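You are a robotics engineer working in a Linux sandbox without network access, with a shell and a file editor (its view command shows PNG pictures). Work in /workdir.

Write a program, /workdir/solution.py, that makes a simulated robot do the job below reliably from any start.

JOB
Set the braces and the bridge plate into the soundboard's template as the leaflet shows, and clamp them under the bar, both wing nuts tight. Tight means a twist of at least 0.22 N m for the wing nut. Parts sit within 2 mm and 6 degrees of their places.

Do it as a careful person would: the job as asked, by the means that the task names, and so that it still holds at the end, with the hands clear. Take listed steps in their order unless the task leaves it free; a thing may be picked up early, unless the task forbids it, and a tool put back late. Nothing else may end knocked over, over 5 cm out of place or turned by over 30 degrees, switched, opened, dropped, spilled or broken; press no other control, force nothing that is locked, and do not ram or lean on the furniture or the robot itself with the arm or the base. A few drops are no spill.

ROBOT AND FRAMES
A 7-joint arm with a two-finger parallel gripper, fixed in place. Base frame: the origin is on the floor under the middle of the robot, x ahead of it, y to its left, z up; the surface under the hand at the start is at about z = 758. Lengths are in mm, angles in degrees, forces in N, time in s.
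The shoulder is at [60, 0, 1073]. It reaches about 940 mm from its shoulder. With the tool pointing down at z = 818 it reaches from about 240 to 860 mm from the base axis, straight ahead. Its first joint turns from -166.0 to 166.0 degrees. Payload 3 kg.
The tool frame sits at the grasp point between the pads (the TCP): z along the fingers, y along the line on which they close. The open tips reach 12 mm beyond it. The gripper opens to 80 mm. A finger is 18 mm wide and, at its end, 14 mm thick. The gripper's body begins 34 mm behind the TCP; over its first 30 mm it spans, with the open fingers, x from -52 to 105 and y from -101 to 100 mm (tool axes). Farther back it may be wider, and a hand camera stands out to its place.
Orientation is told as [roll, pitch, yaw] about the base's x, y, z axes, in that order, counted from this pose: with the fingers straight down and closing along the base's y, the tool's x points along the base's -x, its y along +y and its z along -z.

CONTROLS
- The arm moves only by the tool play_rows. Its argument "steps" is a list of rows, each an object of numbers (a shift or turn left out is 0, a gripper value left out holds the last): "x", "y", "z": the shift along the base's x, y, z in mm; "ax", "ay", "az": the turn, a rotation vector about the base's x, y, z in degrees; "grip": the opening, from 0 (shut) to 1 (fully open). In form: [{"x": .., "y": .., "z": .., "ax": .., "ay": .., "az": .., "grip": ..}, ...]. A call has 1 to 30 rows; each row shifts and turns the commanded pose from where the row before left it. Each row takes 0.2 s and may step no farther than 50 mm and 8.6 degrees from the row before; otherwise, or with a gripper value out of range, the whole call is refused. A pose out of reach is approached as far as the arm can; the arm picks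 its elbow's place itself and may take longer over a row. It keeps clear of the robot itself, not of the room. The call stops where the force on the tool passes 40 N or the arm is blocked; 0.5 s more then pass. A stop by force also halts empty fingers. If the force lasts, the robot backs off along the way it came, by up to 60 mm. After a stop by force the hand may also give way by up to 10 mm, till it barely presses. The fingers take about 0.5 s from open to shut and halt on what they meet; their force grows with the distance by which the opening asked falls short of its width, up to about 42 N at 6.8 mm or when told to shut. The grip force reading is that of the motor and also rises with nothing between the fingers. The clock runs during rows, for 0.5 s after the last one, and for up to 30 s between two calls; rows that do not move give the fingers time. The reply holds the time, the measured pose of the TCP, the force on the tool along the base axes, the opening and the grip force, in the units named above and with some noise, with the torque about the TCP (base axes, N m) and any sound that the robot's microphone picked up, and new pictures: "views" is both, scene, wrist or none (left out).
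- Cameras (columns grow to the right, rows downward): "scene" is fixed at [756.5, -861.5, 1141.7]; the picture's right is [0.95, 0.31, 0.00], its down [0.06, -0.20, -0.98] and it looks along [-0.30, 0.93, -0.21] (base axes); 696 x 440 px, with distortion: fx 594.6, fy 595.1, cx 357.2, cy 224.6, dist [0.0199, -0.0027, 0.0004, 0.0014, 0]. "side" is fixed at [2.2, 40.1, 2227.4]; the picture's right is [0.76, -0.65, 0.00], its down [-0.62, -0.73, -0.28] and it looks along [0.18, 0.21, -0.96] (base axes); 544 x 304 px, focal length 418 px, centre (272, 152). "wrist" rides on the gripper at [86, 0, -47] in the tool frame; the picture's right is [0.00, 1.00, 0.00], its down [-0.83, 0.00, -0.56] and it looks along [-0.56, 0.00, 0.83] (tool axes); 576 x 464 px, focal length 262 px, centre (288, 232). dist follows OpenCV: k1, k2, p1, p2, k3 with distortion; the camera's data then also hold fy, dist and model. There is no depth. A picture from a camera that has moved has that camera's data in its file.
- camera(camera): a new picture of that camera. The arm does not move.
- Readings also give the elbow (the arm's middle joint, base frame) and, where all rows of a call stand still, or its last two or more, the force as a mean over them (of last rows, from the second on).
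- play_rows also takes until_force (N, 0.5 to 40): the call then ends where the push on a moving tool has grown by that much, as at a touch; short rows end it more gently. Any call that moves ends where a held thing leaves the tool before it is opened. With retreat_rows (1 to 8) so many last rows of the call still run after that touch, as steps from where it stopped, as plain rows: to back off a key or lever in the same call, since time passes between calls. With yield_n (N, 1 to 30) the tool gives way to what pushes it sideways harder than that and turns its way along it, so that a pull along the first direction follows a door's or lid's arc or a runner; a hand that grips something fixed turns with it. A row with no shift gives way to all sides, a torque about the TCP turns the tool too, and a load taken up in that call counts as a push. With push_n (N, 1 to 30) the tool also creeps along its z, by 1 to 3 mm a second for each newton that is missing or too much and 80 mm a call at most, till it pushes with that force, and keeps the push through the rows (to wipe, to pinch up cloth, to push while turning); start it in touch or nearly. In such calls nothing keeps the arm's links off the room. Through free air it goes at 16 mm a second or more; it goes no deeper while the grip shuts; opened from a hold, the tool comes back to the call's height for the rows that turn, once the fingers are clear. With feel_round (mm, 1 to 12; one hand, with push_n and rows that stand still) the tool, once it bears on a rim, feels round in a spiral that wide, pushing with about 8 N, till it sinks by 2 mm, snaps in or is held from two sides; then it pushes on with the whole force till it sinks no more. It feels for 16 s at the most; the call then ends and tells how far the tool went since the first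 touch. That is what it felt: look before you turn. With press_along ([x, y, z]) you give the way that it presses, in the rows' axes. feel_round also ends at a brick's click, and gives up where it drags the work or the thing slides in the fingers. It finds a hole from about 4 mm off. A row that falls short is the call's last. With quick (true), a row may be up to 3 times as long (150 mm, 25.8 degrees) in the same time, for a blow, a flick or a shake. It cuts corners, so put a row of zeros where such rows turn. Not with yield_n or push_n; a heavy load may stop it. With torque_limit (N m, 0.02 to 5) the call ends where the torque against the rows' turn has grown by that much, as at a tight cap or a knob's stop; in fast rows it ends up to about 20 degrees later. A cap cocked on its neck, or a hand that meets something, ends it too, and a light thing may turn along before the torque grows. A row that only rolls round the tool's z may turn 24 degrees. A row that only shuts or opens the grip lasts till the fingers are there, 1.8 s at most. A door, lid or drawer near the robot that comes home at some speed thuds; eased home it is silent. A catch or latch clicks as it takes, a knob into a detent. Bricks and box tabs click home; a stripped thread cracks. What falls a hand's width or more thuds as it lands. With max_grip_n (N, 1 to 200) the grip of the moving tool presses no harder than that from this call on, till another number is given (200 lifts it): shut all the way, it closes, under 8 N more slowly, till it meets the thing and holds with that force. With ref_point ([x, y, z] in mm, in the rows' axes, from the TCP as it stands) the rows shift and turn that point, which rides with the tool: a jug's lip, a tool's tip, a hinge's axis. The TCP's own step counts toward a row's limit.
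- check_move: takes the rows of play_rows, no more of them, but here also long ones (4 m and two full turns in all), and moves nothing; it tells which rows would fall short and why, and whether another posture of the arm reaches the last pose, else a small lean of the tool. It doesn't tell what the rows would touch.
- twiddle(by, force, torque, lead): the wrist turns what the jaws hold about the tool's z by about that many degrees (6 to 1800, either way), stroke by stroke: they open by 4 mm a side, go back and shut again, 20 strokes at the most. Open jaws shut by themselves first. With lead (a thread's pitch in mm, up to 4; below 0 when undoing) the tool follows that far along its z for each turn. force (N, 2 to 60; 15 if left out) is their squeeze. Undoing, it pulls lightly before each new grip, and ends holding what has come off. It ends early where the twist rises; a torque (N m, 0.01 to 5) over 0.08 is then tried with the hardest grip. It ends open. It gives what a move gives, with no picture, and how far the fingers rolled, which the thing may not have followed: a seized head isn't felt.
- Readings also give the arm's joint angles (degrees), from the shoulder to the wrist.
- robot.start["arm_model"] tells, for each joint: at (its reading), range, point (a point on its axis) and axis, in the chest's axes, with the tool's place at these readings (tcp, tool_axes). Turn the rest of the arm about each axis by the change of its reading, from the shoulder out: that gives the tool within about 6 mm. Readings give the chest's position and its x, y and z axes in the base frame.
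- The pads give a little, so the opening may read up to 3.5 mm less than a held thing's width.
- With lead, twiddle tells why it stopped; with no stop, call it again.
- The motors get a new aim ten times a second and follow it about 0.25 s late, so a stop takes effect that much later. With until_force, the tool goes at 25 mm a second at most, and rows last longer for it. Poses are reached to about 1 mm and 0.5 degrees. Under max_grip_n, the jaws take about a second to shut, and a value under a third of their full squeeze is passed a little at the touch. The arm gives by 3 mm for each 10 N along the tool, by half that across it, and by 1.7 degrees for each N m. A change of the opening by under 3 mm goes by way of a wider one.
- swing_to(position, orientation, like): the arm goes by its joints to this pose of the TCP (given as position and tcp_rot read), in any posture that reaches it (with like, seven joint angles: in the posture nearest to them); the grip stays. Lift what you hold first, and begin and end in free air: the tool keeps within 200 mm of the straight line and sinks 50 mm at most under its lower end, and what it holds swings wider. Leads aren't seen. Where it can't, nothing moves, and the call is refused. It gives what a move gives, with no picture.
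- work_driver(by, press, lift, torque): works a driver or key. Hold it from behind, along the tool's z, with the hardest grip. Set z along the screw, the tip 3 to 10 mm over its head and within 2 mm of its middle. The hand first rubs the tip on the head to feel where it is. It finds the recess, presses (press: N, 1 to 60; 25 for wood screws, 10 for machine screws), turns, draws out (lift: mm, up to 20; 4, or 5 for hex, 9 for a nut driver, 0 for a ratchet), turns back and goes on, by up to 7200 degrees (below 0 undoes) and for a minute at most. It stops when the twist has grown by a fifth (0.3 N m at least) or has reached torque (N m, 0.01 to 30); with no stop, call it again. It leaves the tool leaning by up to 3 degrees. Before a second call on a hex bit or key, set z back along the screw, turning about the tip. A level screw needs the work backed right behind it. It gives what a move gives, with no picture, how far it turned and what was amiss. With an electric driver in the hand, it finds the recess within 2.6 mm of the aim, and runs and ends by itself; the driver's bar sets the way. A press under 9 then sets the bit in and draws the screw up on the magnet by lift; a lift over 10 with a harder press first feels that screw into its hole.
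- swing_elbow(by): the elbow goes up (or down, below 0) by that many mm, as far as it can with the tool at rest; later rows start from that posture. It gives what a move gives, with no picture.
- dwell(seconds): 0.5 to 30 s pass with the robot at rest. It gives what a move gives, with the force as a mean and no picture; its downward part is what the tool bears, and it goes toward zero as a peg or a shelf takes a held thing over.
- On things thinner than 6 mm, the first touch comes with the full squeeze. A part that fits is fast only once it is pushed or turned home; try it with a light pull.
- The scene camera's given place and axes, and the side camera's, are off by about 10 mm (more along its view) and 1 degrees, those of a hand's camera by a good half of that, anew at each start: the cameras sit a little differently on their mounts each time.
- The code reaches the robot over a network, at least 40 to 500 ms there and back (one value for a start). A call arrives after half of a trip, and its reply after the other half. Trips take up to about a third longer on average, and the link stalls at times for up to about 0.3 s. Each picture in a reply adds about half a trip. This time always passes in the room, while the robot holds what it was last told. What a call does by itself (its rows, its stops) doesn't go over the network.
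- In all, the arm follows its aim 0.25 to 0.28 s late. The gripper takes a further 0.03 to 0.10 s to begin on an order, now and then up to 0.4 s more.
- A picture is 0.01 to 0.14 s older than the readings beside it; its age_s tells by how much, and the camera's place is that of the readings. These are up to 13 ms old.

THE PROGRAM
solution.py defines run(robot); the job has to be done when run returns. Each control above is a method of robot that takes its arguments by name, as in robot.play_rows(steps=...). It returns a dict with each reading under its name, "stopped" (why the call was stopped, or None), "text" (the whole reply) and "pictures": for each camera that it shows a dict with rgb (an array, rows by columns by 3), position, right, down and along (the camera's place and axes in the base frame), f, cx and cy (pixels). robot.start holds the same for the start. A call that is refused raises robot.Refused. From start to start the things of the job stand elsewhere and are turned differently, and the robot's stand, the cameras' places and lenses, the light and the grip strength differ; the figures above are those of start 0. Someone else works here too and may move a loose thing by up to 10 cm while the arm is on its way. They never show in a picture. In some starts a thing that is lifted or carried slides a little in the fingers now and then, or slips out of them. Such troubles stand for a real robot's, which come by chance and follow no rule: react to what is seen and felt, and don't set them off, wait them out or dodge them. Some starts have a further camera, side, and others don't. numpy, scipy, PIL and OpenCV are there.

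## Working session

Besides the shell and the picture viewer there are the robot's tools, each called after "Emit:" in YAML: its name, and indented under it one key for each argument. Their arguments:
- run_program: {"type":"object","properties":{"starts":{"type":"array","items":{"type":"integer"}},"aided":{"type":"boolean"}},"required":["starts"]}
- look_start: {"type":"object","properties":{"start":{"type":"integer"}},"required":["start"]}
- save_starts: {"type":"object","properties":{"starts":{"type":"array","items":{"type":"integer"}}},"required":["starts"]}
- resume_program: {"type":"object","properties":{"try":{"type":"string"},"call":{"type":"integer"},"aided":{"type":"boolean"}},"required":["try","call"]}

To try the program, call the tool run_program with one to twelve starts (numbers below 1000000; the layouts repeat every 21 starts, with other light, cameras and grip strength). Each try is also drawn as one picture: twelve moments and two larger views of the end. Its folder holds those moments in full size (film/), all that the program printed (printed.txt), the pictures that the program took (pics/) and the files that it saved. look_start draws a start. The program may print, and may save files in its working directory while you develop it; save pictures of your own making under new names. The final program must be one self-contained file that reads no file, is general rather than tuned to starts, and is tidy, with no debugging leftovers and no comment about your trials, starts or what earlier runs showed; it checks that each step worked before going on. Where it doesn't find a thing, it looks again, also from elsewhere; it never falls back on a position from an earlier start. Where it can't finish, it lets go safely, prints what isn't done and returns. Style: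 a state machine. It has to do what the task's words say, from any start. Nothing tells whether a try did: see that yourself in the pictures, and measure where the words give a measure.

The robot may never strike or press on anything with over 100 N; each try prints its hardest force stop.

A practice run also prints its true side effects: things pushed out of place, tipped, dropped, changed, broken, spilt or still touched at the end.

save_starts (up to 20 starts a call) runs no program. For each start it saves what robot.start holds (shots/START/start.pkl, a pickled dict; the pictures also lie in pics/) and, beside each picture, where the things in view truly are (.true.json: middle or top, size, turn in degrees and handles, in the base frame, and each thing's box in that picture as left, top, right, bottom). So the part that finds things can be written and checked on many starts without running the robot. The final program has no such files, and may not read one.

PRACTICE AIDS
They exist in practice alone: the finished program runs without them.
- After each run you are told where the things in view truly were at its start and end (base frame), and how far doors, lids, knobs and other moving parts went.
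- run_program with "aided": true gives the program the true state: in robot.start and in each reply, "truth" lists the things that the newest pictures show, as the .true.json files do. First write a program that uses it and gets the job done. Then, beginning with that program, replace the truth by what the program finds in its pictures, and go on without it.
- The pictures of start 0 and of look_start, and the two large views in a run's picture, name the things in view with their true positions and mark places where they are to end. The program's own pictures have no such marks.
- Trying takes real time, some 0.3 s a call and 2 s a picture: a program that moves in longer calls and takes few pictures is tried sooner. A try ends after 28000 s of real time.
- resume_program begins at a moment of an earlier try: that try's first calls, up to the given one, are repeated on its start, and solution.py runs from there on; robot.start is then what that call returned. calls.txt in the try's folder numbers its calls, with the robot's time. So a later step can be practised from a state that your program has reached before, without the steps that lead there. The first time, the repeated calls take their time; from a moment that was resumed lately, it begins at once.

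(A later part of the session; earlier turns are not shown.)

View /workdir/dev/t.png

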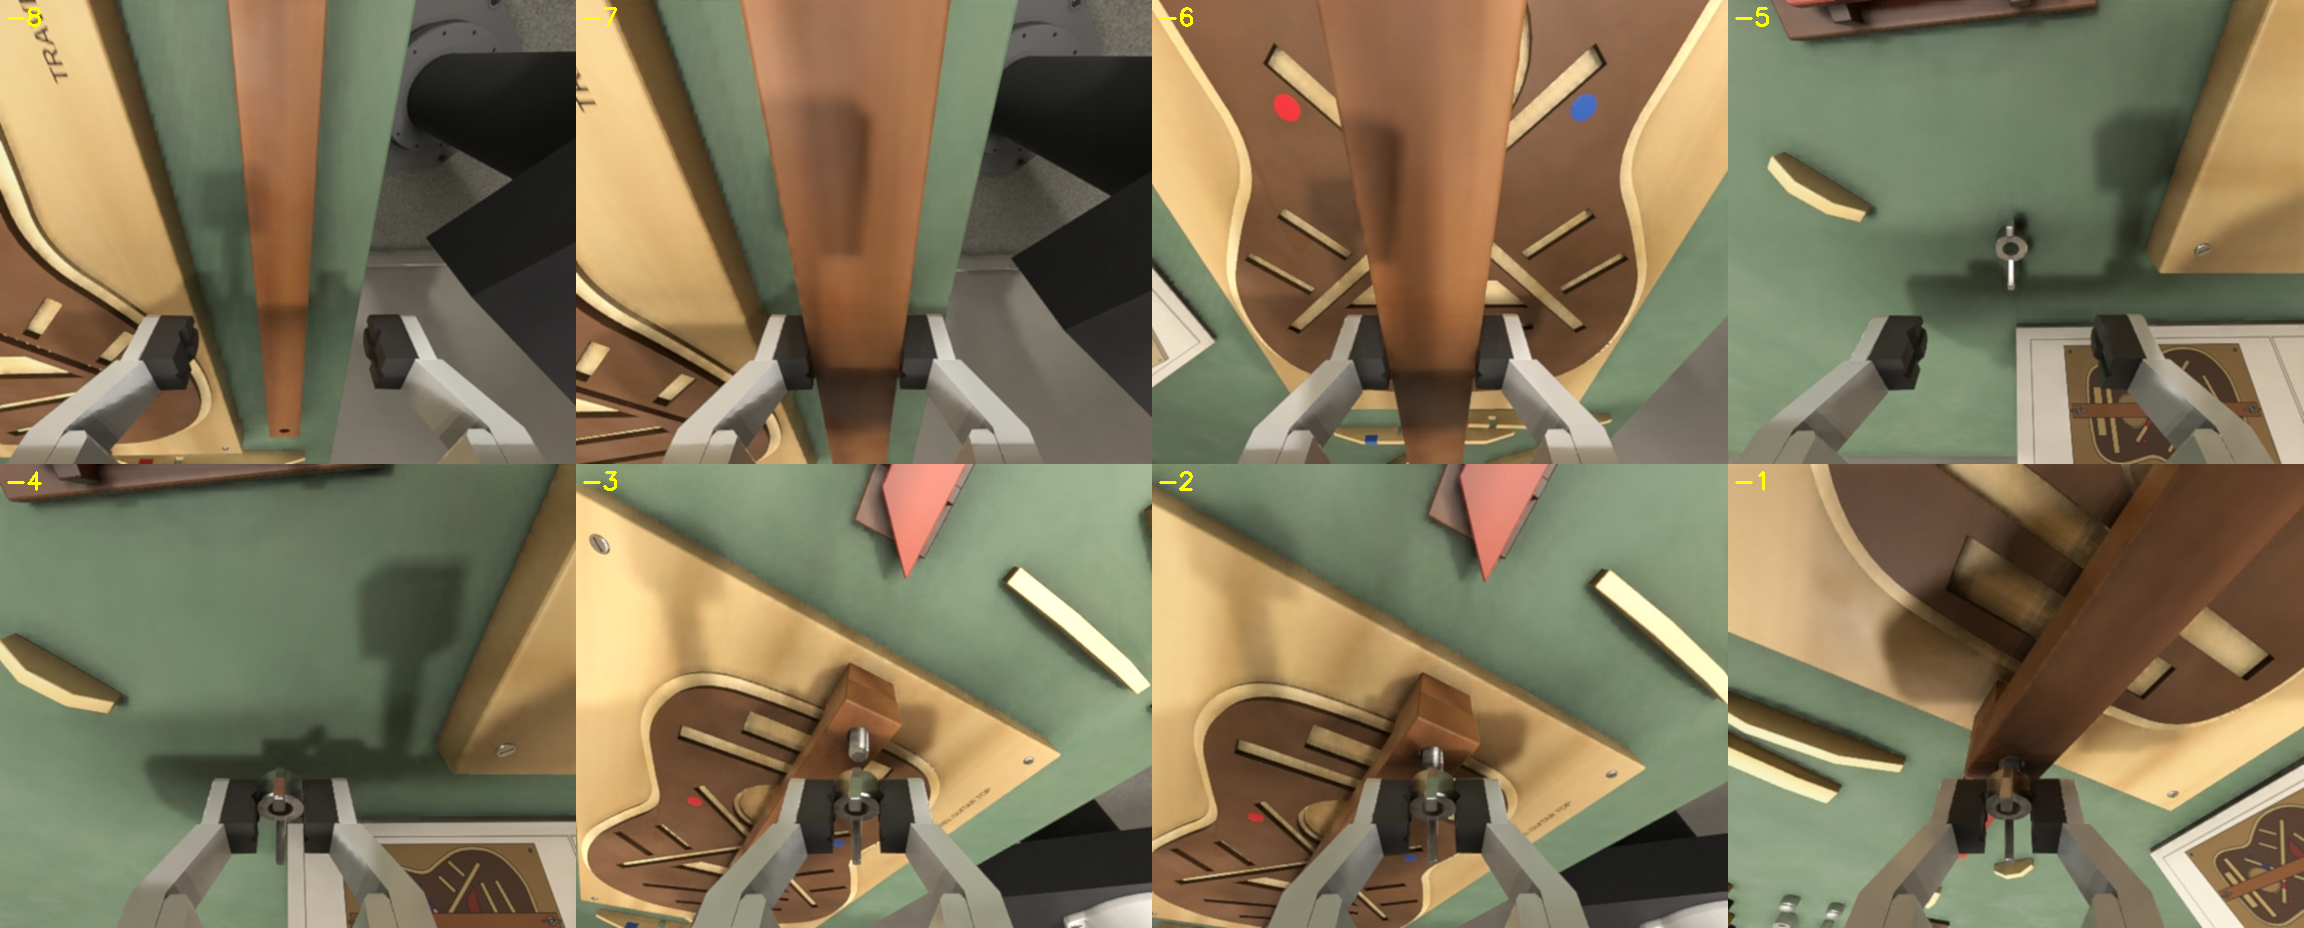

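```bash
cd /workdir; wc -l dev/src/*.py dev/*.py; cat dev/src/10_model.py
```

```text
   256 dev/src/10_model.py
   238 dev/src/20_view.py
   275 dev/src/30_fit.py
   203 dev/src/40_plan.py
    76 dev/src/50_arm.py
    15 dev/a.py
    15 dev/b.py
    26 dev/base.py
     5 dev/build.py
    13 dev/c.py
    61 dev/fitgeo.py
    15 dev/geo.py
     9 dev/lay.py
    40 dev/load.py
    17 dev/mont.py
  1048 dev/sol.py
    67 dev/tail_lib.py
    25 dev/tail_survey.py
    99 dev/tail_x1.py
    15 dev/tail_x2.py
    32 dev/tail_x3.py
    15 dev/tile.py
  2565 total
"""Dry fit of a soundboard: set the bridge plate and the braces, then clamp them under the bar.

Lengths are in mm and angles in degrees. Poses are 4 x 4 matrices. Once the hand camera is
calibrated they are given in the board frame: its origin lies on the bench under the middle of
the work board, x points to the neck end, y to the side of the red dot, and z up.
"""
from dataclasses import dataclass
from functools import cached_property
from itertools import product

import cv2
import numpy as np
from numpy.linalg import inv, norm
from scipy.ndimage import gaussian_filter1d, map_coordinates
from scipy.optimize import least_squares
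from scipy.spatial.transform import Rotation


class Trouble(Exception):
    """A step did not work."""


# ---------------------------------------------------------------------------- geometry

def pose(x=0.0, y=0.0, z=0.0, yaw=0.0, pitch=0.0, roll=0.0):
    matrix = np.eye(4)
    matrix[:3, :3] = Rotation.from_euler('xyz', [roll, pitch, yaw], degrees=True).as_matrix()
    matrix[:3, 3] = x, y, z
    return matrix


def motion(step):
    """The pose of a shift and a rotation vector, given as six numbers."""
    matrix = np.eye(4)
    matrix[:3, :3] = Rotation.from_rotvec(step[3:], degrees=True).as_matrix()
    matrix[:3, 3] = step[:3]
    return matrix


def step_between(start, end):
    """The shift and the rotation vector from one pose to another, in their common frame."""
    turn = Rotation.from_matrix(end[:3, :3] @ start[:3, :3].T).as_rotvec(degrees=True)
    return np.r_[end[:3, 3] - start[:3, 3], turn]


def stepped(start, step):
    """The inverse of step_between."""
    end = motion(step)
    end[:3, :3] = end[:3, :3] @ start[:3, :3]
    end[:3, 3] += start[:3, 3]
    return end


def raised(start, height):
    return pose(z=height) @ start


def apply(matrix, points):
    return np.asarray(points, float) @ matrix[:3, :3].T + matrix[:3, 3]


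def bearing(vector):
    return float(np.degrees(np.arctan2(vector[1], vector[0])))


def wrap(angle):
    return (angle + 180) % 360 - 180


def rectangle(length, width):
    return np.array([[-1, -1], [1, -1], [1, 1], [-1, 1]]) * [length / 2, width / 2]


def circle(radius, corners):
    angles = np.arange(corners) * 2 * np.pi / corners
    return radius * np.c_[np.cos(angles), np.sin(angles)]


def at_height(points, z):
    return np.c_[points, np.broadcast_to(z, len(points))]


def lattice(xs, ys, zs, spacing):
    """Points that fill a box."""
    axes = [np.linspace(low, high, int(np.ceil((high - low) / spacing)) + 1)
            for low, high in (xs, ys, zs)]
    return np.stack(np.meshgrid(*axes), -1).reshape(-1, 3)


class Prism:
    """A convex polygon drawn out along a vector."""

    def __init__(self, polygon, extent):
        polygon = np.asarray(polygon, float)
        n = len(polygon)
        self.corners = np.r_[polygon, polygon + extent]
        faces = [range(n), range(n, 2 * n)]
        faces += [(i, (i + 1) % n, n + (i + 1) % n, n + i) for i in range(n)]
        self.faces = [self.corners[list(face)] for face in faces]
        normals = []
        for face in self.faces:
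            normal = np.cross(face[1] - face[0], face[2] - face[1])
            outward = np.sign(normal @ (face.mean(0) - self.corners.mean(0)))
            normals.append(normal * outward / norm(normal))
        self.normals = np.array(normals)
        # Each edge: its two corners and its two faces.
        self.edges = [edge for i in range(n) for edge in (
            (i, (i + 1) % n, 0, 2 + i), (n + i, n + (i + 1) % n, 1, 2 + i),
            (i, n + i, 2 + i, 2 + (i - 1) % n))]


def slab(outline, bottom, top):
    return Prism(at_height(outline, bottom), (0, 0, top - bottom))


def upright(profile, width):
    """A prism whose profile stands in the x-z plane."""
    return Prism([(x, -width / 2, z) for x, z in profile], (0, width, 0))


# ---------------------------------------------------------------------------- the kit

@dataclass(frozen=True, eq=False)
class Kind:
    """A kind of part. Its frame: x along its length, the origin in the middle of its underside."""
    name: str
    length: float
    width: float
    height: float
    solids: tuple
    colour: str = 'spruce'
    mark: str = None

    def top(self, x):
        """Its height at x along its length."""
        if self.colour != 'spruce':
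            return self.height
        half = self.length / 2
        return float(np.interp(abs(x), [half - taper(self.length), half], [self.height, BRACE_END]))


def taper(length):
    return min(38.0, 0.3 * length)


def brace(name, length, width, height, mark=None):
    end, flat = length / 2, length / 2 - taper(length)
    profile = [(-end, 0), (end, 0), (end, BRACE_END), (flat, height), (-flat, height),
               (-end, BRACE_END)]
    solids = [upright(profile, width)]
    if mark:
        solids.append(slab(rectangle(16, width) + (MARK_X, 0), height - 6, height))
    return Kind(name, length, width, height, tuple(solids), mark=mark)


def plate_outline(margin=0.0):
    long, short = 60 + margin * 2.41, 36 + margin * 0.41
    return np.array([(-long, -12 - margin), (long, -12 - margin),
                     (short, 12 + margin), (-short, 12 + margin)])


def wing(side):
    return upright([(side * x, z) for x, z in
                    [(7, 1), (11, 3), (19.5, 13), (19, 19.5), (14.5, 20), (7, 10)]], 3)


BRACE_END = 7.0
MARK_X, NOTCH_X = 66.0, 30.0
HUB_HEIGHT = 10.0
RED = brace('red-marked cross brace', 230, 8, 16, 'red')
BLUE = brace('blue-marked cross brace', 230, 8, 16, 'blue')
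SHOULDER = brace('wide shoulder brace', 160, 12, 16)
LONG_BAR = brace('long tone bar', 150, 8, 16)
SHORT_BAR = brace('short tone bar', 118, 8, 16)
GRAFT = brace('flat neck graft', 96, 18, 9)
FINGER = brace('finger brace', 40, 7, 13)
PLATE = Kind('bridge plate', 120, 24, 5, (slab(plate_outline(), 0, 5),), 'red')
CLAMP = Kind('clamp bar', 434, 28, 18, (slab(rectangle(434, 28), 0, 18),), 'brown')
NUT = Kind('wing nut', 39, 16, 20, (slab(circle(8, 12), 0, HUB_HEIGHT), wing(1), wing(-1)), 'steel')
REST = Kind('bridge plate rest', 100, 36, 14,
            (slab(rectangle(100, 36), 0, 4),
             *(slab(rectangle(5, 28) + (x, 0), 4, 14) for x in (-26, 26))), 'brown')

LEAFLET_SLOPE = 0.51
BOARD_TOP, SLOT_FLOOR, TEMPLATE_TOP, BLOCK_TOP, STUD_TOP = 18.0, 20.5, 24.0, 37.0, 68.0
SLOT_PLAY = 0.5
STUD_X = (-202.0, 202.0)
FIXTURE = [slab(rectangle(450, 284), 0, BOARD_TOP),
           *(slab(rectangle(24, 28) + (x, 0), BOARD_TOP, BLOCK_TOP) for x in STUD_X),
           *(slab(circle(4, 8) + (x, 0), BLOCK_TOP, STUD_TOP) for x in STUD_X)]
TEMPLATE = slab(rectangle(376, 266), BOARD_TOP, TEMPLATE_TOP)
THREAD_PITCH = 1.25
DOTS = {'red': np.array([60, 59.5, TEMPLATE_TOP]), 'blue': np.array([60, -59.5, TEMPLATE_TOP])}
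CROSSING = np.array([18.05, 0.0])

# The leaflet's order. Within its last step for braces the low graft goes first, since a finger
# does not fit between the two.
SLOTS = [
    (PLATE, pose(-48, 0, SLOT_FLOOR, -90)),
    (RED, pose(-3.16, -21.21, SLOT_FLOOR, 45)),
    (BLUE, pose(-3.16, 21.21, SLOT_FLOOR, -45)),
    (LONG_BAR, pose(-98, 6, SLOT_FLOOR, -75)),
    (SHORT_BAR, pose(-130, -14, SLOT_FLOOR, -72)),
    (FINGER, pose(-30.7, 92.7, SLOT_FLOOR, 45)),
    (FINGER, pose(-2.44, 64.43, SLOT_FLOOR, 45)),
    (FINGER, pose(-30.7, -92.7, SLOT_FLOOR, -45)),
    (FINGER, pose(-2.44, -64.43, SLOT_FLOOR, -45)),
    (GRAFT, pose(153.1, 0, SLOT_FLOOR, 90)),
    (SHOULDER, pose(126.1, 0, SLOT_FLOOR, 90)),
]
CLAMP_SEAT = pose(z=BLOCK_TOP)


@dataclass(eq=False)
class Thing:
    """A part as it was last seen."""
    kind: Kind
    pose: np.ndarray

    @property
    def corners(self):
        return [apply(self.pose, solid.corners) for solid in self.kind.solids]


# ---------------------------------------------------------------------------- the hand

DOWN = np.diag([-1.0, 1.0, -1.0, 1.0])
NOMINAL_MOUNT = np.array([[0, -0.8267, -0.5626, 85.7], [1, 0, 0, 0],
                          [0, -0.5626, 0.8267, -47.3], [0, 0, 0, 1]])
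FULL_GAP = 80.0
TIP = 12.2
PAD_HALF_WIDTH = 9.0
# Sections of a finger: z, its inner and its outer face from the pad, and half of its width.
FINGER_LEVELS = [(TIP, 0, 14, 9), (-7, 0, 15, 9), (-26, 4, 28, 11), (-45, 0, 28, 12)]


def hand_pose(x, y, z, heading, pitch=0.0, roll=0.0):
    """The tool pointing down, its camera looking toward the heading."""
    return pose(x, y, z, heading, pitch, roll) @ DOWN


def heading_and_lean(tool):
    """Splits a tool pose into a turn about the vertical and a lean (a rotation vector)."""
    axis = np.cross([0, 0, -1.0], tool[:3, 2])
    lean = axis / max(norm(axis), 1e-9) * np.degrees(np.arccos(np.clip(-tool[2, 2], -1, 1)))
    level = Rotation.from_rotvec(-lean, degrees=True).apply(-tool[:3, 0])
    return bearing(level), lean


def finger_blocks(gap):
    """Convex pieces that enclose the two fingers, as corner points in the tool frame."""
    return [np.array([(sx * half, side * (gap / 2 + y), z) for z, inner, outer, half in pair
                      for y in (inner, outer) for sx in (-1, 1)])
            for side in (-1, 1) for pair in zip(FINGER_LEVELS, FINGER_LEVELS[1:])]
```

```bash
cd /workdir; cat dev/src/20_view.py dev/src/30_fit.py
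```

```text
# ---------------------------------------------------------------------------- pictures

class View:
    """A picture of the hand camera, with the camera's pose."""

    def __init__(self, shot, gap, board, mount):
        self.rgb = np.ascontiguousarray(shot['rgb'])
        self.focal = np.array([shot['f'], shot.get('fy', shot['f'])], float)
        self.centre = np.array([shot['cx'], shot['cy']], float) - 0.5
        self.lens = np.c_[np.r_[np.diag(self.focal), [[0, 0]]], np.r_[self.centre, 1]]
        if np.any(shot.get('dist', 0)):
            self.rgb = cv2.undistort(self.rgb, self.lens, np.array(shot['dist'], float))
        reported = np.eye(4)
        axes = np.c_[shot['right'], shot['down'], shot['along']]
        reported[:3, :3] = Rotation.from_matrix(axes).as_matrix()
        reported[:3, 3] = shot['position']
        self.tool_in_base = reported @ inv(NOMINAL_MOUNT)
        self.gap = gap
        self.locate(board, mount)

    def locate(self, board, mount):
        self.tool = inv(board) @ self.tool_in_base
        self.camera = self.tool @ mount
        self.eye = self.camera[:3, 3]
        for name in ('open_area', 'fixture', 'tint', 'bare'):
            self.__dict__.pop(name, None)

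    def project(self, points):
        local = (np.asarray(points, float) - self.eye) @ self.camera[:3, :3]
        return local[..., :2] / np.maximum(local[..., 2:], 1e-3) * self.focal + self.centre

    def ground(self, pixel, z):
        """The point at height z that a pixel shows."""
        ray = self.camera[:3, :3] @ np.r_[(pixel - self.centre) / self.focal, 1]
        return self.eye + ray * (z - self.eye[2]) / min(ray[2], -1e-3)

    def silhouette(self, point_sets, grow=0):
        """The mask of the convex hulls of some sets of points."""
        mask = np.zeros(self.rgb.shape[:2], np.uint8)
        for points in point_sets:
            depth = (points - self.eye) @ self.camera[:3, 2]
            if depth.max() < 10:
                continue
            near, far = points[depth < 10], points[depth >= 10]
            cuts = [a + (b - a) * (10 - da) / (db - da) for a, da in zip(near, depth[depth < 10])
                    for b, db in zip(far, depth[depth >= 10])]
            pixels = self.project(np.array([*far, *cuts]))
            hull = cv2.convexHull(np.round(pixels * 8).astype(np.int32))
            cv2.fillConvexPoly(mask, hull, 1, shift=3)
        return grown(mask, grow)

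    @cached_property
    def open_area(self):
        """The pixels that the hand itself does not cover."""
        blocks = finger_blocks(self.gap) + [lattice((-32, 32), (-100, 100), (-60, -34), 200)]
        area = ~self.silhouette([apply(self.tool, block) for block in blocks], 3)
        area[:3] = area[-3:] = area[:, :3] = area[:, -3:] = False
        return area

    @cached_property
    def lab(self):
        return cv2.cvtColor(self.rgb.astype(np.float32) / 255, cv2.COLOR_RGB2Lab)

    @cached_property
    def log_rgb(self):
        return np.log(cv2.GaussianBlur(self.rgb.astype(np.float32), (0, 0), 0.6) + 12)

    @cached_property
    def fixture(self):
        """The pixels of the work board and its studs."""
        return self.silhouette([solid.corners for solid in FIXTURE], 2)

    @cached_property
    def tint(self):
        """How much redder, and how much bluer, each pixel is than the green bench."""
        chroma = self.log_rgb[..., [0, 2]] - self.log_rgb[..., [1]]
        bench = self.silhouette([lattice((-540, 540), (-220, 260), (0, 0), 2000)])
        samples = chroma[bench & self.open_area & ~self.fixture]
        if len(samples) < 500:
            return np.ones_like(chroma)
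        tone = np.median(samples[samples[:, 0] <= np.median(samples[:, 0])], axis=0)
        return chroma - np.median(samples[norm(samples - tone, axis=1) < 0.08], axis=0)

    @cached_property
    def bare(self):
        """The pixels that show the bare bench."""
        green = (np.abs(self.tint[..., 0]) < 0.075) & (np.abs(self.tint[..., 1]) < 0.1)
        light = self.log_rgb[..., 1]
        usual = (cv2.blur(light * green, (15, 15)) /
                 np.maximum(cv2.blur(green.astype(np.float32), (15, 15)), 1e-3))
        return green & (np.abs(light - usual) < 0.2)

    def shows(self, points, area=None):
        return sample(self.open_area if area is None else area, self.project(points))


def grown(mask, radius):
    """A mask dilated by a radius in pixels, or eroded if the radius is negative."""
    kernel = cv2.getStructuringElement(cv2.MORPH_ELLIPSE, (2 * abs(radius) + 1,) * 2)
    return (cv2.dilate if radius >= 0 else cv2.erode)(mask.astype(np.uint8), kernel).astype(bool)


def sample(image, pixels):
    """The image's values at the nearest pixels; zero outside of it."""
    columns, rows = np.moveaxis(np.round(np.clip(pixels, -1, 1e4)).astype(int), -1, 0)
    inside = (columns >= 0) & (columns < image.shape[1]) & (rows >= 0) & (rows < image.shape[0])
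    values = image[rows * inside, columns * inside]
    values[~inside] = 0
    return values


def find_edges(view, pixels, normals, reach, brighter=False):
    """Looks for an edge along each normal. Returns its pixel and its strength (0: none)."""
    offsets = np.arange(-reach - 2, reach + 2.01, 0.25)
    along = normals[:, ::-1] * [1, -1]
    line = pixels[:, None] + normals[:, None] * offsets[:, None]
    spots = np.stack([line + side * along[:, None] for side in (-0.7, 0.7)])
    spots = np.moveaxis(spots[..., ::-1], -1, 0)
    slopes = []
    for channel, weight in enumerate((1,) if brighter else (1, 2, 2)):
        profile = map_coordinates(view.lab[..., channel], spots, order=1, mode='nearest').mean(0)
        slopes.append(4 * weight * gaussian_filter1d(profile, 2.5, axis=1, order=1))
    slope = slopes[0] if brighter else norm(slopes, axis=0)
    middle = slope[:, 8:-8]
    peaks = (middle >= slope[:, 7:-9]) & (middle > slope[:, 9:-7]) & (middle > 0)
    merit = peaks * np.sqrt(np.abs(middle)) * np.exp(-0.5 * (offsets[8:-8] / reach) ** 2)
    best, rows = merit.argmax(1) + 8, np.arange(len(pixels))
    before, at, after = (slope[rows, best + k] for k in (-1, 0, 1))
    fine = np.clip(0.5 * (before - after) / np.minimum(before - 2 * at + after, -1e-6), -1, 1)
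    found = pixels + normals * (offsets[best] + 0.25 * fine)[:, None]
    return found, np.where(merit.max(1) > 0, at, 0)


def image_normals(view, points, tangents, inward):
    """Unit normals of projected edges, on the side where the inward vectors point."""
    pixels = view.project(points)
    along = view.project(points + 0.1 * tangents) - pixels
    normals = along[:, ::-1] * [-1, 1] / np.maximum(norm(along, axis=1, keepdims=True), 1e-9)
    side = np.sum(normals * (view.project(points + 0.1 * inward) - pixels), axis=1)
    return pixels, normals * np.where(side < 0, -1, 1)[:, None]


# ---------------------------------------------------------------------------- the template

def coloured_spots(view, colour):
    """Pixels of small spots that are redder or bluer than what lies round them."""
    red, green, blue = np.moveaxis(view.log_rgb, -1, 0)
    tint = red - green if colour == 'red' else blue - red
    kernel = cv2.getStructuringElement(cv2.MORPH_RECT, (31, 31))
    excess = cv2.morphologyEx(tint, cv2.MORPH_TOPHAT, kernel)
    strong = (excess > 0.3) & (tint > (0.5 if colour == 'red' else 0.05)) & view.open_area
    strong &= view.lab[..., 0] > 18
    count, _, stats, centres = cv2.connectedComponentsWithStats(strong.astype(np.uint8))
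    return [centres[i] for i in range(1, count)
            if 8 <= stats[i, 4] <= 700 and max(stats[i, 2:4]) <= 2.5 * min(stats[i, 2:4])]


def slot_rims():
    """Points along the slots' outlines, with tangents and normals that point into the slots."""
    points, tangents = [], []
    for kind, seat in SLOTS:
        outline = (plate_outline(SLOT_PLAY) if kind is PLATE else
                   rectangle(kind.length + 2 * SLOT_PLAY, kind.width + 2 * SLOT_PLAY))
        outline = apply(seat, at_height(outline, 0))
        for a, b in zip(outline, np.roll(outline, -1, 0)):
            length = norm(b - a)
            margin = 2.5 if length < 20 else 6
            for s in np.linspace(margin, length - margin, max(2, int(length / 6))):
                points.append(a + (b - a) * s / length)
                tangents.append((b - a) / length)
    points, tangents = np.array(points), np.array(tangents)
    keep = norm(points[:, :2] - CROSSING, axis=1) > 13
    return points[keep], tangents[keep], np.cross([0, 0, 1], tangents[keep])


def match_template(view, reach):
    """Finds the borders of the slots' pale floors. Returns points, normals, pixels and a share."""
    points, tangents, inward = slot_rims()
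    wall_seen = np.sum((view.eye - points) * inward, axis=1) > 0
    points[:, 2] = np.where(wall_seen, SLOT_FLOOR, TEMPLATE_TOP)
    seen = view.shows(points)
    pixels, normals = image_normals(view, points[seen], tangents[seen], inward[seen])
    found, strength = find_edges(view, pixels, normals, reach, brighter=True)
    good = strength > 4
    return points[seen][good], normals[good], found[good], good.sum() / max(seen.sum(), 100)


def spot_board(view):
    """The board's pose from a pair of dots whose surroundings match the template, or None."""
    best, best_share = None, 0.45
    for red, blue in product(coloured_spots(view, 'red'), coloured_spots(view, 'blue')):
        drop = 100 * norm(DOTS['red'] - DOTS['blue']) / max(
            norm(view.ground(red, view.eye[2] - 100) - view.ground(blue, view.eye[2] - 100)), 1e-3)
        if not 680 < view.eye[2] - drop < 850:
            continue
        a, b = (view.ground(pixel, view.eye[2] - drop) for pixel in (red, blue))
        board = pose(*a, bearing(a - b) - 90) @ pose(*-DOTS['red'])
        view.locate(board, NOMINAL_MOUNT)
        share = match_template(view, 2.5)[3]
        view.locate(np.eye(4), NOMINAL_MOUNT)
        if share > best_share:
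            best, best_share = board, share
    return best


def calibrate(views, board):
    """Finds the board's pose and the camera's true mount from several views of the template."""
    def unpack(x):
        return board @ pose(*x[:4]), NOMINAL_MOUNT @ motion(x[4:])

    def misfit(x, matches):
        new_board, mount = unpack(x)
        errors = [x[4:] / [300, 300, 300, 30, 30, 30]]
        for view, points, normals, pixels in matches:
            view.locate(new_board, mount)
            errors.append(np.sum((view.project(points) - pixels) * normals, axis=1))
        return np.concatenate(errors)

    matches = []
    for view, (colour, dot) in product(views, DOTS.items()):
        expected = view.project(dot)
        spot = min(coloured_spots(view, colour), key=lambda p: norm(p - expected), default=None)
        if spot is not None and norm(spot - expected) < 70:
            matches.append((view, np.array([dot, dot]), np.eye(2), np.array([spot, spot])))
    if len(matches) < 6:
        raise Trouble('the dots on the template are not seen')
    x = least_squares(misfit, np.zeros(10), args=(matches,), loss='soft_l1').x
    for reach in (3, 2, 1.5):
        for view in views:
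            view.locate(*unpack(x))
        matches = [(view, *match_template(view, reach)[:3]) for view in views]
        x = least_squares(misfit, x, args=(matches,), loss='cauchy', f_scale=0.3).x
    errors = np.abs(misfit(x, matches))
    if np.sum(errors < 0.6) < 100 * len(views):
        raise Trouble('the template does not match the pictures')
    return unpack(x)


# ---------------------------------------------------------------------------- fitting parts

def outline(thing, view):
    """Points on a thing's silhouette and on the rim of its upper faces, in its own frame.

    Each comes with its tangent, an inward vector and whether it lies on that rim.
    """
    eye = apply(inv(thing.pose), view.eye)
    samples = []
    for solid in thing.kind.solids:
        facing = np.array([(eye - face[0]) @ n > 0 for face, n in zip(solid.faces, solid.normals)])
        upper = facing & (solid.normals @ thing.pose[2, :3] > 0.7)
        for first, second, left, right in solid.edges:
            rim = upper[left] != upper[right]
            if rim or facing[left] != facing[right]:
                a, b = solid.corners[[first, second]]
                count = int(np.clip(np.sqrt(norm(b - a)), 1, 12))
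                face = left if (upper if rim else facing)[left] else right
                inward = solid.faces[face].mean(0) - (a + b) / 2
                samples += [(a + (b - a) * (k + 1) / (count + 1), (b - a) / norm(b - a), inward, rim)
                            for k in range(count)]
    return [np.array(column) for column in zip(*samples)]


def match_outline(thing, view, reach, area):
    """Looks for a thing's outline. Returns its points, normals, pixels, strengths and rim flags."""
    points, tangents, inward, rim = outline(thing, view)
    turn = thing.pose[:3, :3].T
    pixels, normals = image_normals(view, apply(thing.pose, points), tangents @ turn, inward @ turn)
    seen = sample(area, pixels)
    if len(thing.kind.solids) > 1:
        seen &= rim | ~sample(view.silhouette(thing.corners), pixels - 2 * normals)
    found, strength = find_edges(view, pixels[seen], normals[seen], reach)
    return points[seen], normals[seen], found, strength, rim[seen]


def fit(thing, views, slack, reaches=(3, 2, 1.5), areas=None):
    """Moves a thing onto its edges in some views, and tells how well they bear it out (0 to 1).

    The slack is the likely error of its shift and turn, along the axes of the board.
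    """
    slack = np.asarray(slack, float)
    areas = areas or [view.open_area for view in views]

    def misfit(x):
        place = stepped(thing.pose, x * slack)
        return np.concatenate([np.sum((view.project(apply(place, match[0])) - match[2]) * match[1], 1)
                               for view, match in zip(views, matches)])

    x = np.zeros(6)
    for reach in reaches:
        moved = Thing(thing.kind, stepped(thing.pose, x * slack))
        matches = [match_outline(moved, view, reach, area) for view, area in zip(views, areas)]
        points, _, _, strength, rim = map(np.concatenate, zip(*matches))
        weight = (strength > 4) * np.where(rim, 1, 0.5)
        if np.count_nonzero(weight) < 6:
            return thing, 0.0
        x = least_squares(lambda x: np.r_[misfit(x) * weight, 0.3 * x], x,
                          loss='cauchy', f_scale=0.5, max_nfev=12).x
    borne = (weight > 0) & (np.abs(misfit(x)) < 0.9)
    end = np.abs(points[:, 0]) > thing.kind.length / 2 - 1
    sides = [end & (points[:, 0] > 0), end & (points[:, 0] < 0),
             ~end & (points[:, 1] > 0), ~end & (points[:, 1] <= 0)]
    shares = [max((borne[group].sum() + 0.5) / (group.sum() + 1)
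                  for group in (side, side & rim, side & ~rim) if group.sum() >= side.sum() / 3)
              for side in sides]
    return Thing(thing.kind, stepped(thing.pose, x * slack)), float(np.prod(shares) ** 0.5)


def near_views(views, point):
    """The views that show a point best."""
    showing = [view for view in views if view.shows(point[None], view.open_area & ~view.fixture)[0]]
    return sorted(showing, key=lambda view: norm((view.eye - point) * (1.5, 1.5, 1)))[:3]


def tint_at(views, points):
    """The median tint of some points."""
    values = [sample(view.tint, view.project(points))[view.shows(points)] for view in views]
    values = np.concatenate([np.zeros((0, 2)), *values])
    return np.median(values, axis=0) if len(values) else np.full(2, np.nan)


def core(thing):
    """Points well inside a thing, solid by solid."""
    return [np.concatenate([corners.mean(0) + share * (corners - corners.mean(0))
                            for share in (0.3, 0.6)]) for corners in thing.corners]


def filling(thing, views):
    """The share of a thing's emptiest solid that is seen to cover the bench."""
    shares = []
    for points in core(thing):
        seen = sum(view.shows(points).sum() for view in views)
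        covered = sum(view.shows(points, view.open_area & ~view.bare).sum() for view in views)
        shares.append(covered / max(seen, 1))
    return min(shares)


def has_colour(thing, views):
    """Whether a thing shows the colour of its kind, and its mark at the right end."""
    red, blue = tint_at(views, core(thing)[0])
    ranges = {'spruce': (0.05, 0.42, -0.32, 0.15), 'brown': (0.3, 0.62, -0.3, 0.05),
              'red': (0.62, 1.5, -0.3, 0.2)}[thing.kind.colour]
    if not (ranges[0] < red < ranges[1] and ranges[2] < blue < ranges[3]):
        return False
    if thing.kind.mark:
        red, blue = tint_at(views, core(thing)[1])
        return red > 0.55 if thing.kind.mark == 'red' else blue > 0.25
    return True


# ---------------------------------------------------------------------------- the bench

MAP_ORIGIN, MAP_SHAPE = np.array([-720.0, -340.0]), (760, 1440)
ON_FLAT = (4, 4, 0, 0, 0, 4)


def on_map(view, image, z):
    """Lays an image onto the map, whose cells are 1 mm wide, at a height."""
    homography = view.lens @ (inv(view.camera) @ pose(*MAP_ORIGIN, z))[:3, [0, 1, 3]]
    blend = cv2.INTER_NEAREST if image.dtype == np.uint8 else cv2.INTER_LINEAR
    return cv2.warpPerspective(image, homography, MAP_SHAPE[::-1], flags=cv2.WARP_INVERSE_MAP | blend)


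def carve(views, z):
    """Maps of where the views show room, and where matter, at a height."""
    free, filled = np.zeros((2, *MAP_SHAPE), bool)
    for view in views:
        labels = np.where(view.bare, 1, 2 * ~view.fixture) * view.open_area
        cells = on_map(view, labels.astype(np.uint8), z)
        free |= cells == 1
        filled |= cells == 2
    return free, filled & ~free


def footprint(point_sets, grow=0):
    """The map of the convex hulls of some sets of points."""
    mask = np.zeros(MAP_SHAPE, np.uint8)
    for points in point_sets:
        hull = cv2.convexHull(np.round((points[:, :2] - MAP_ORIGIN) * 8).astype(np.int32))
        cv2.fillConvexPoly(mask, hull, 1, shift=3)
    return grown(mask, grow)


def find_leaflet(free):
    """The leaflet stands behind the board, where a straight edge of its width hides the bench."""
    border = np.array([(x, 0) for x in np.linspace(-200, 200, 21)] +
                      [(x, y) for x in (-210, 210) for y in (8, 16, 24, 32)], float)
    inward = np.where(border[:, 1:] == 0, (0, 1), -np.sign(border) * (1, 0))
    room = cv2.GaussianBlur(free.astype(np.float32), (0, 0), 2)
    places = lattice((-200, 200), (140, 330), (0, 0), 2)[:, None, :2] - MAP_ORIGIN
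    best = []
    for yaw in range(-25, 26):
        turn = pose(yaw=yaw)[:2, :2].T
        inner, outer = (sample(room, places + (border + side * inward) @ turn) for side in (3, -3))
        score = np.mean(outer - inner, axis=1)
        best.append((score.max(), yaw, *(places[score.argmax(), 0] + MAP_ORIGIN)))
    score, yaw, x, y = max(best)
    if score < 0.3:
        raise Trouble('the leaflet is not seen')
    return pose(x, y, 0, yaw)


def blob_directions(blob):
    """The directions of a blob's long straight borders."""
    contour = max(cv2.findContours(blob, cv2.RETR_EXTERNAL, cv2.CHAIN_APPROX_NONE)[0], key=len)
    box = cv2.boxPoints(cv2.minAreaRect(contour))
    corners = cv2.approxPolyDP(contour, 2.5, True)[:, 0]
    sides = sorted(np.roll(corners, -1, 0) - corners, key=norm, reverse=True)
    directions = [bearing(max(box[1] - box[0], box[2] - box[1], key=norm))]
    for side in sides:
        if norm(side) > 25 and all(abs(wrap(2 * (bearing(side) - d))) > 8 for d in directions):
            directions.append(bearing(side))
    return directions[:4]


def guesses(kind, blob, free, origin):
    """Poses in which a kind of part would fill a blob of the map."""
    merit = blob.astype(np.float32) - 2 * free
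    centre = np.array(blob.shape[::-1]) / 2
    length, width = (REST.length, PLATE.width) if kind is PLATE else (kind.length, kind.width)
    places = []
    for yaw in blob_directions(blob):
        turn = cv2.getRotationMatrix2D(tuple(centre), yaw, 1)
        level = cv2.warpAffine(merit, turn, blob.shape[::-1])
        means = cv2.blur(cv2.GaussianBlur(level, (0, 0), 2.5), (length | 1, width | 1),
                         borderType=cv2.BORDER_CONSTANT)
        _, best, _, peak = cv2.minMaxLoc(means)
        if best > 0.0:
            x, y = origin + cv2.invertAffineTransform(turn) @ (*peak, 1)
            flips = (0, 180) if kind.mark or kind is PLATE else (0,)
            heights = (REST.height, 0) if kind is PLATE else (0,)
            places += [pose(x, y, z, yaw + flip) for flip in flips for z in heights]
    return places


def find_nuts(views, region, floor):
    """A wing nut's flanks mirror the bench, so it is found by the grey ring round its hole."""
    ring = np.zeros((13, 13), np.uint8)
    ring[tuple(np.round(circle(6, 6) + 6).astype(int).T)] = 1
    total, weight = np.zeros((2, *MAP_SHAPE), np.float32)
    rows, columns = np.ogrid[:MAP_SHAPE[0], :MAP_SHAPE[1]]
    for view in views:
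        x, y = view.eye[:2] - MAP_ORIGIN
        steep = (view.eye[2] ** 2 / (view.eye[2] ** 2 + (columns - x) ** 2 + (rows - y) ** 2)) ** 2
        light = cv2.blur(on_map(view, view.log_rgb[..., 0], floor + HUB_HEIGHT), (2, 2))
        seen = on_map(view, grown(view.open_area, -8).astype(np.uint8), floor + HUB_HEIGHT) * steep
        total += seen * np.clip(cv2.erode(light, ring) - light, 0, 0.6)
        weight += seen
    merit = cv2.GaussianBlur(total / (weight + 0.2), (0, 0), 1) * grown(region, -7)
    peaks = np.argwhere((merit > 0.06) & (merit == cv2.dilate(merit, np.ones((15, 15)))))
    found = []
    for row, column in sorted(peaks, key=lambda peak: -merit[tuple(peak)])[:25]:
        centre = pose(*(MAP_ORIGIN + (column, row)), floor + HUB_HEIGHT)
        near = near_views(views, centre[:3, 3])
        hub, round_about = (tint_at(near, apply(centre, at_height(circle(radius, 12), z)))
                            for radius, z in ((6, 0), (17, -HUB_HEIGHT)))
        if 0.04 < hub[0] < 0.25 and 0.02 < hub[1] < 0.3 and np.abs(round_about).max() < 0.06:
            nuts = [Thing(NUT, centre @ pose(z=-HUB_HEIGHT, yaw=yaw)) for yaw in range(0, 180, 6)]
            shown = np.array([wing_contrast(nut, near) for nut in nuts])
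            nut = fit(nuts[shown.argmax()], near, (2, 2, 0, 0, 0, 4), (2, 1.5))[0]
            found.append((nut, min(1.0, 4 * np.sqrt(merit[row, column] * (shown.max() - np.median(shown))))))
    return found


def wing_contrast(nut, views):
    """How much the upper edges of both wings stand out from what lies beside them."""
    edge = np.array([(11, 0, 15), (13, 0, 18), (15, 0, 20), (16.5, 0, 20), (18, 0, 19.5)])
    contrasts = []
    for side in (-1, 1):
        points = [apply(nut.pose, edge * (side, 1, 1) + (0, y, 0)) for y in (0, -4, 4)]
        values = [[sample(view.log_rgb[..., 0], view.project(line)) for line in points] for view in views]
        on, left, right = np.moveaxis(values, 1, 0)
        contrasts.append(np.mean(np.clip(np.abs(on - (left + right) / 2), 0, 0.5)))
    return np.sqrt(np.prod(contrasts))


def find_things(views, wanted, region):
    """Finds parts of the wanted kinds (a list, with repeats) within a region of the map."""
    free, filled = carve(views, 3)
    filled = cv2.morphologyEx((filled & region).astype(np.uint8), cv2.MORPH_OPEN, np.ones((2, 2)))
    count, labels, stats, _ = cv2.connectedComponentsWithStats(grown(filled, 1).astype(np.uint8))
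    found = find_nuts(views, region, 0) if NUT in wanted else []
    for i in range(1, count):
        left, top, width, height, area = stats[i]
        size = int(np.hypot(width, height)) + 24
        corner = np.array([left + (width - size) // 2, top + (height - size) // 2])
        shift = np.c_[np.eye(2), -corner]
        blob, room = (cv2.warpAffine(mask.astype(np.uint8), shift, (size, size))
                      for mask in (labels == i, free))
        for kind in dict.fromkeys(wanted):
            if kind is NUT or area < 0.15 * kind.length * kind.width or size < 0.8 * kind.length:
                continue
            things = [Thing(kind, place) for place in guesses(kind, blob, room, MAP_ORIGIN + corner)]
            for thing in things:
                near = near_views(views, thing.pose[:3, 3])
                if near and filling(thing, near) > 0.5 and has_colour(thing, near):
                    found.append(fit(thing, near, ON_FLAT))
    ranked = []
    for thing, support in found:
        cells = footprint(thing.corners, 3)
        blob_area = stats[np.setdiff1d(labels[cells], 0), 4].sum()
        ranked.append((support * np.clip(1.5 * cells.sum() / (blob_area + 1), 0.5, 1), thing))
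    things, taken = [], np.zeros(MAP_SHAPE, bool)
    for score, thing in sorted(ranked, key=lambda pair: -pair[0]):
        cells = footprint(thing.corners)
        needed = wanted.count(thing.kind) > sum(other.kind is thing.kind for other in things)
        thing.support = score
        if score > 0.3 and needed and taken[cells].mean() < 0.2:
            things.append(thing)
            taken |= cells
    find_things.all = ranked
    return things
```

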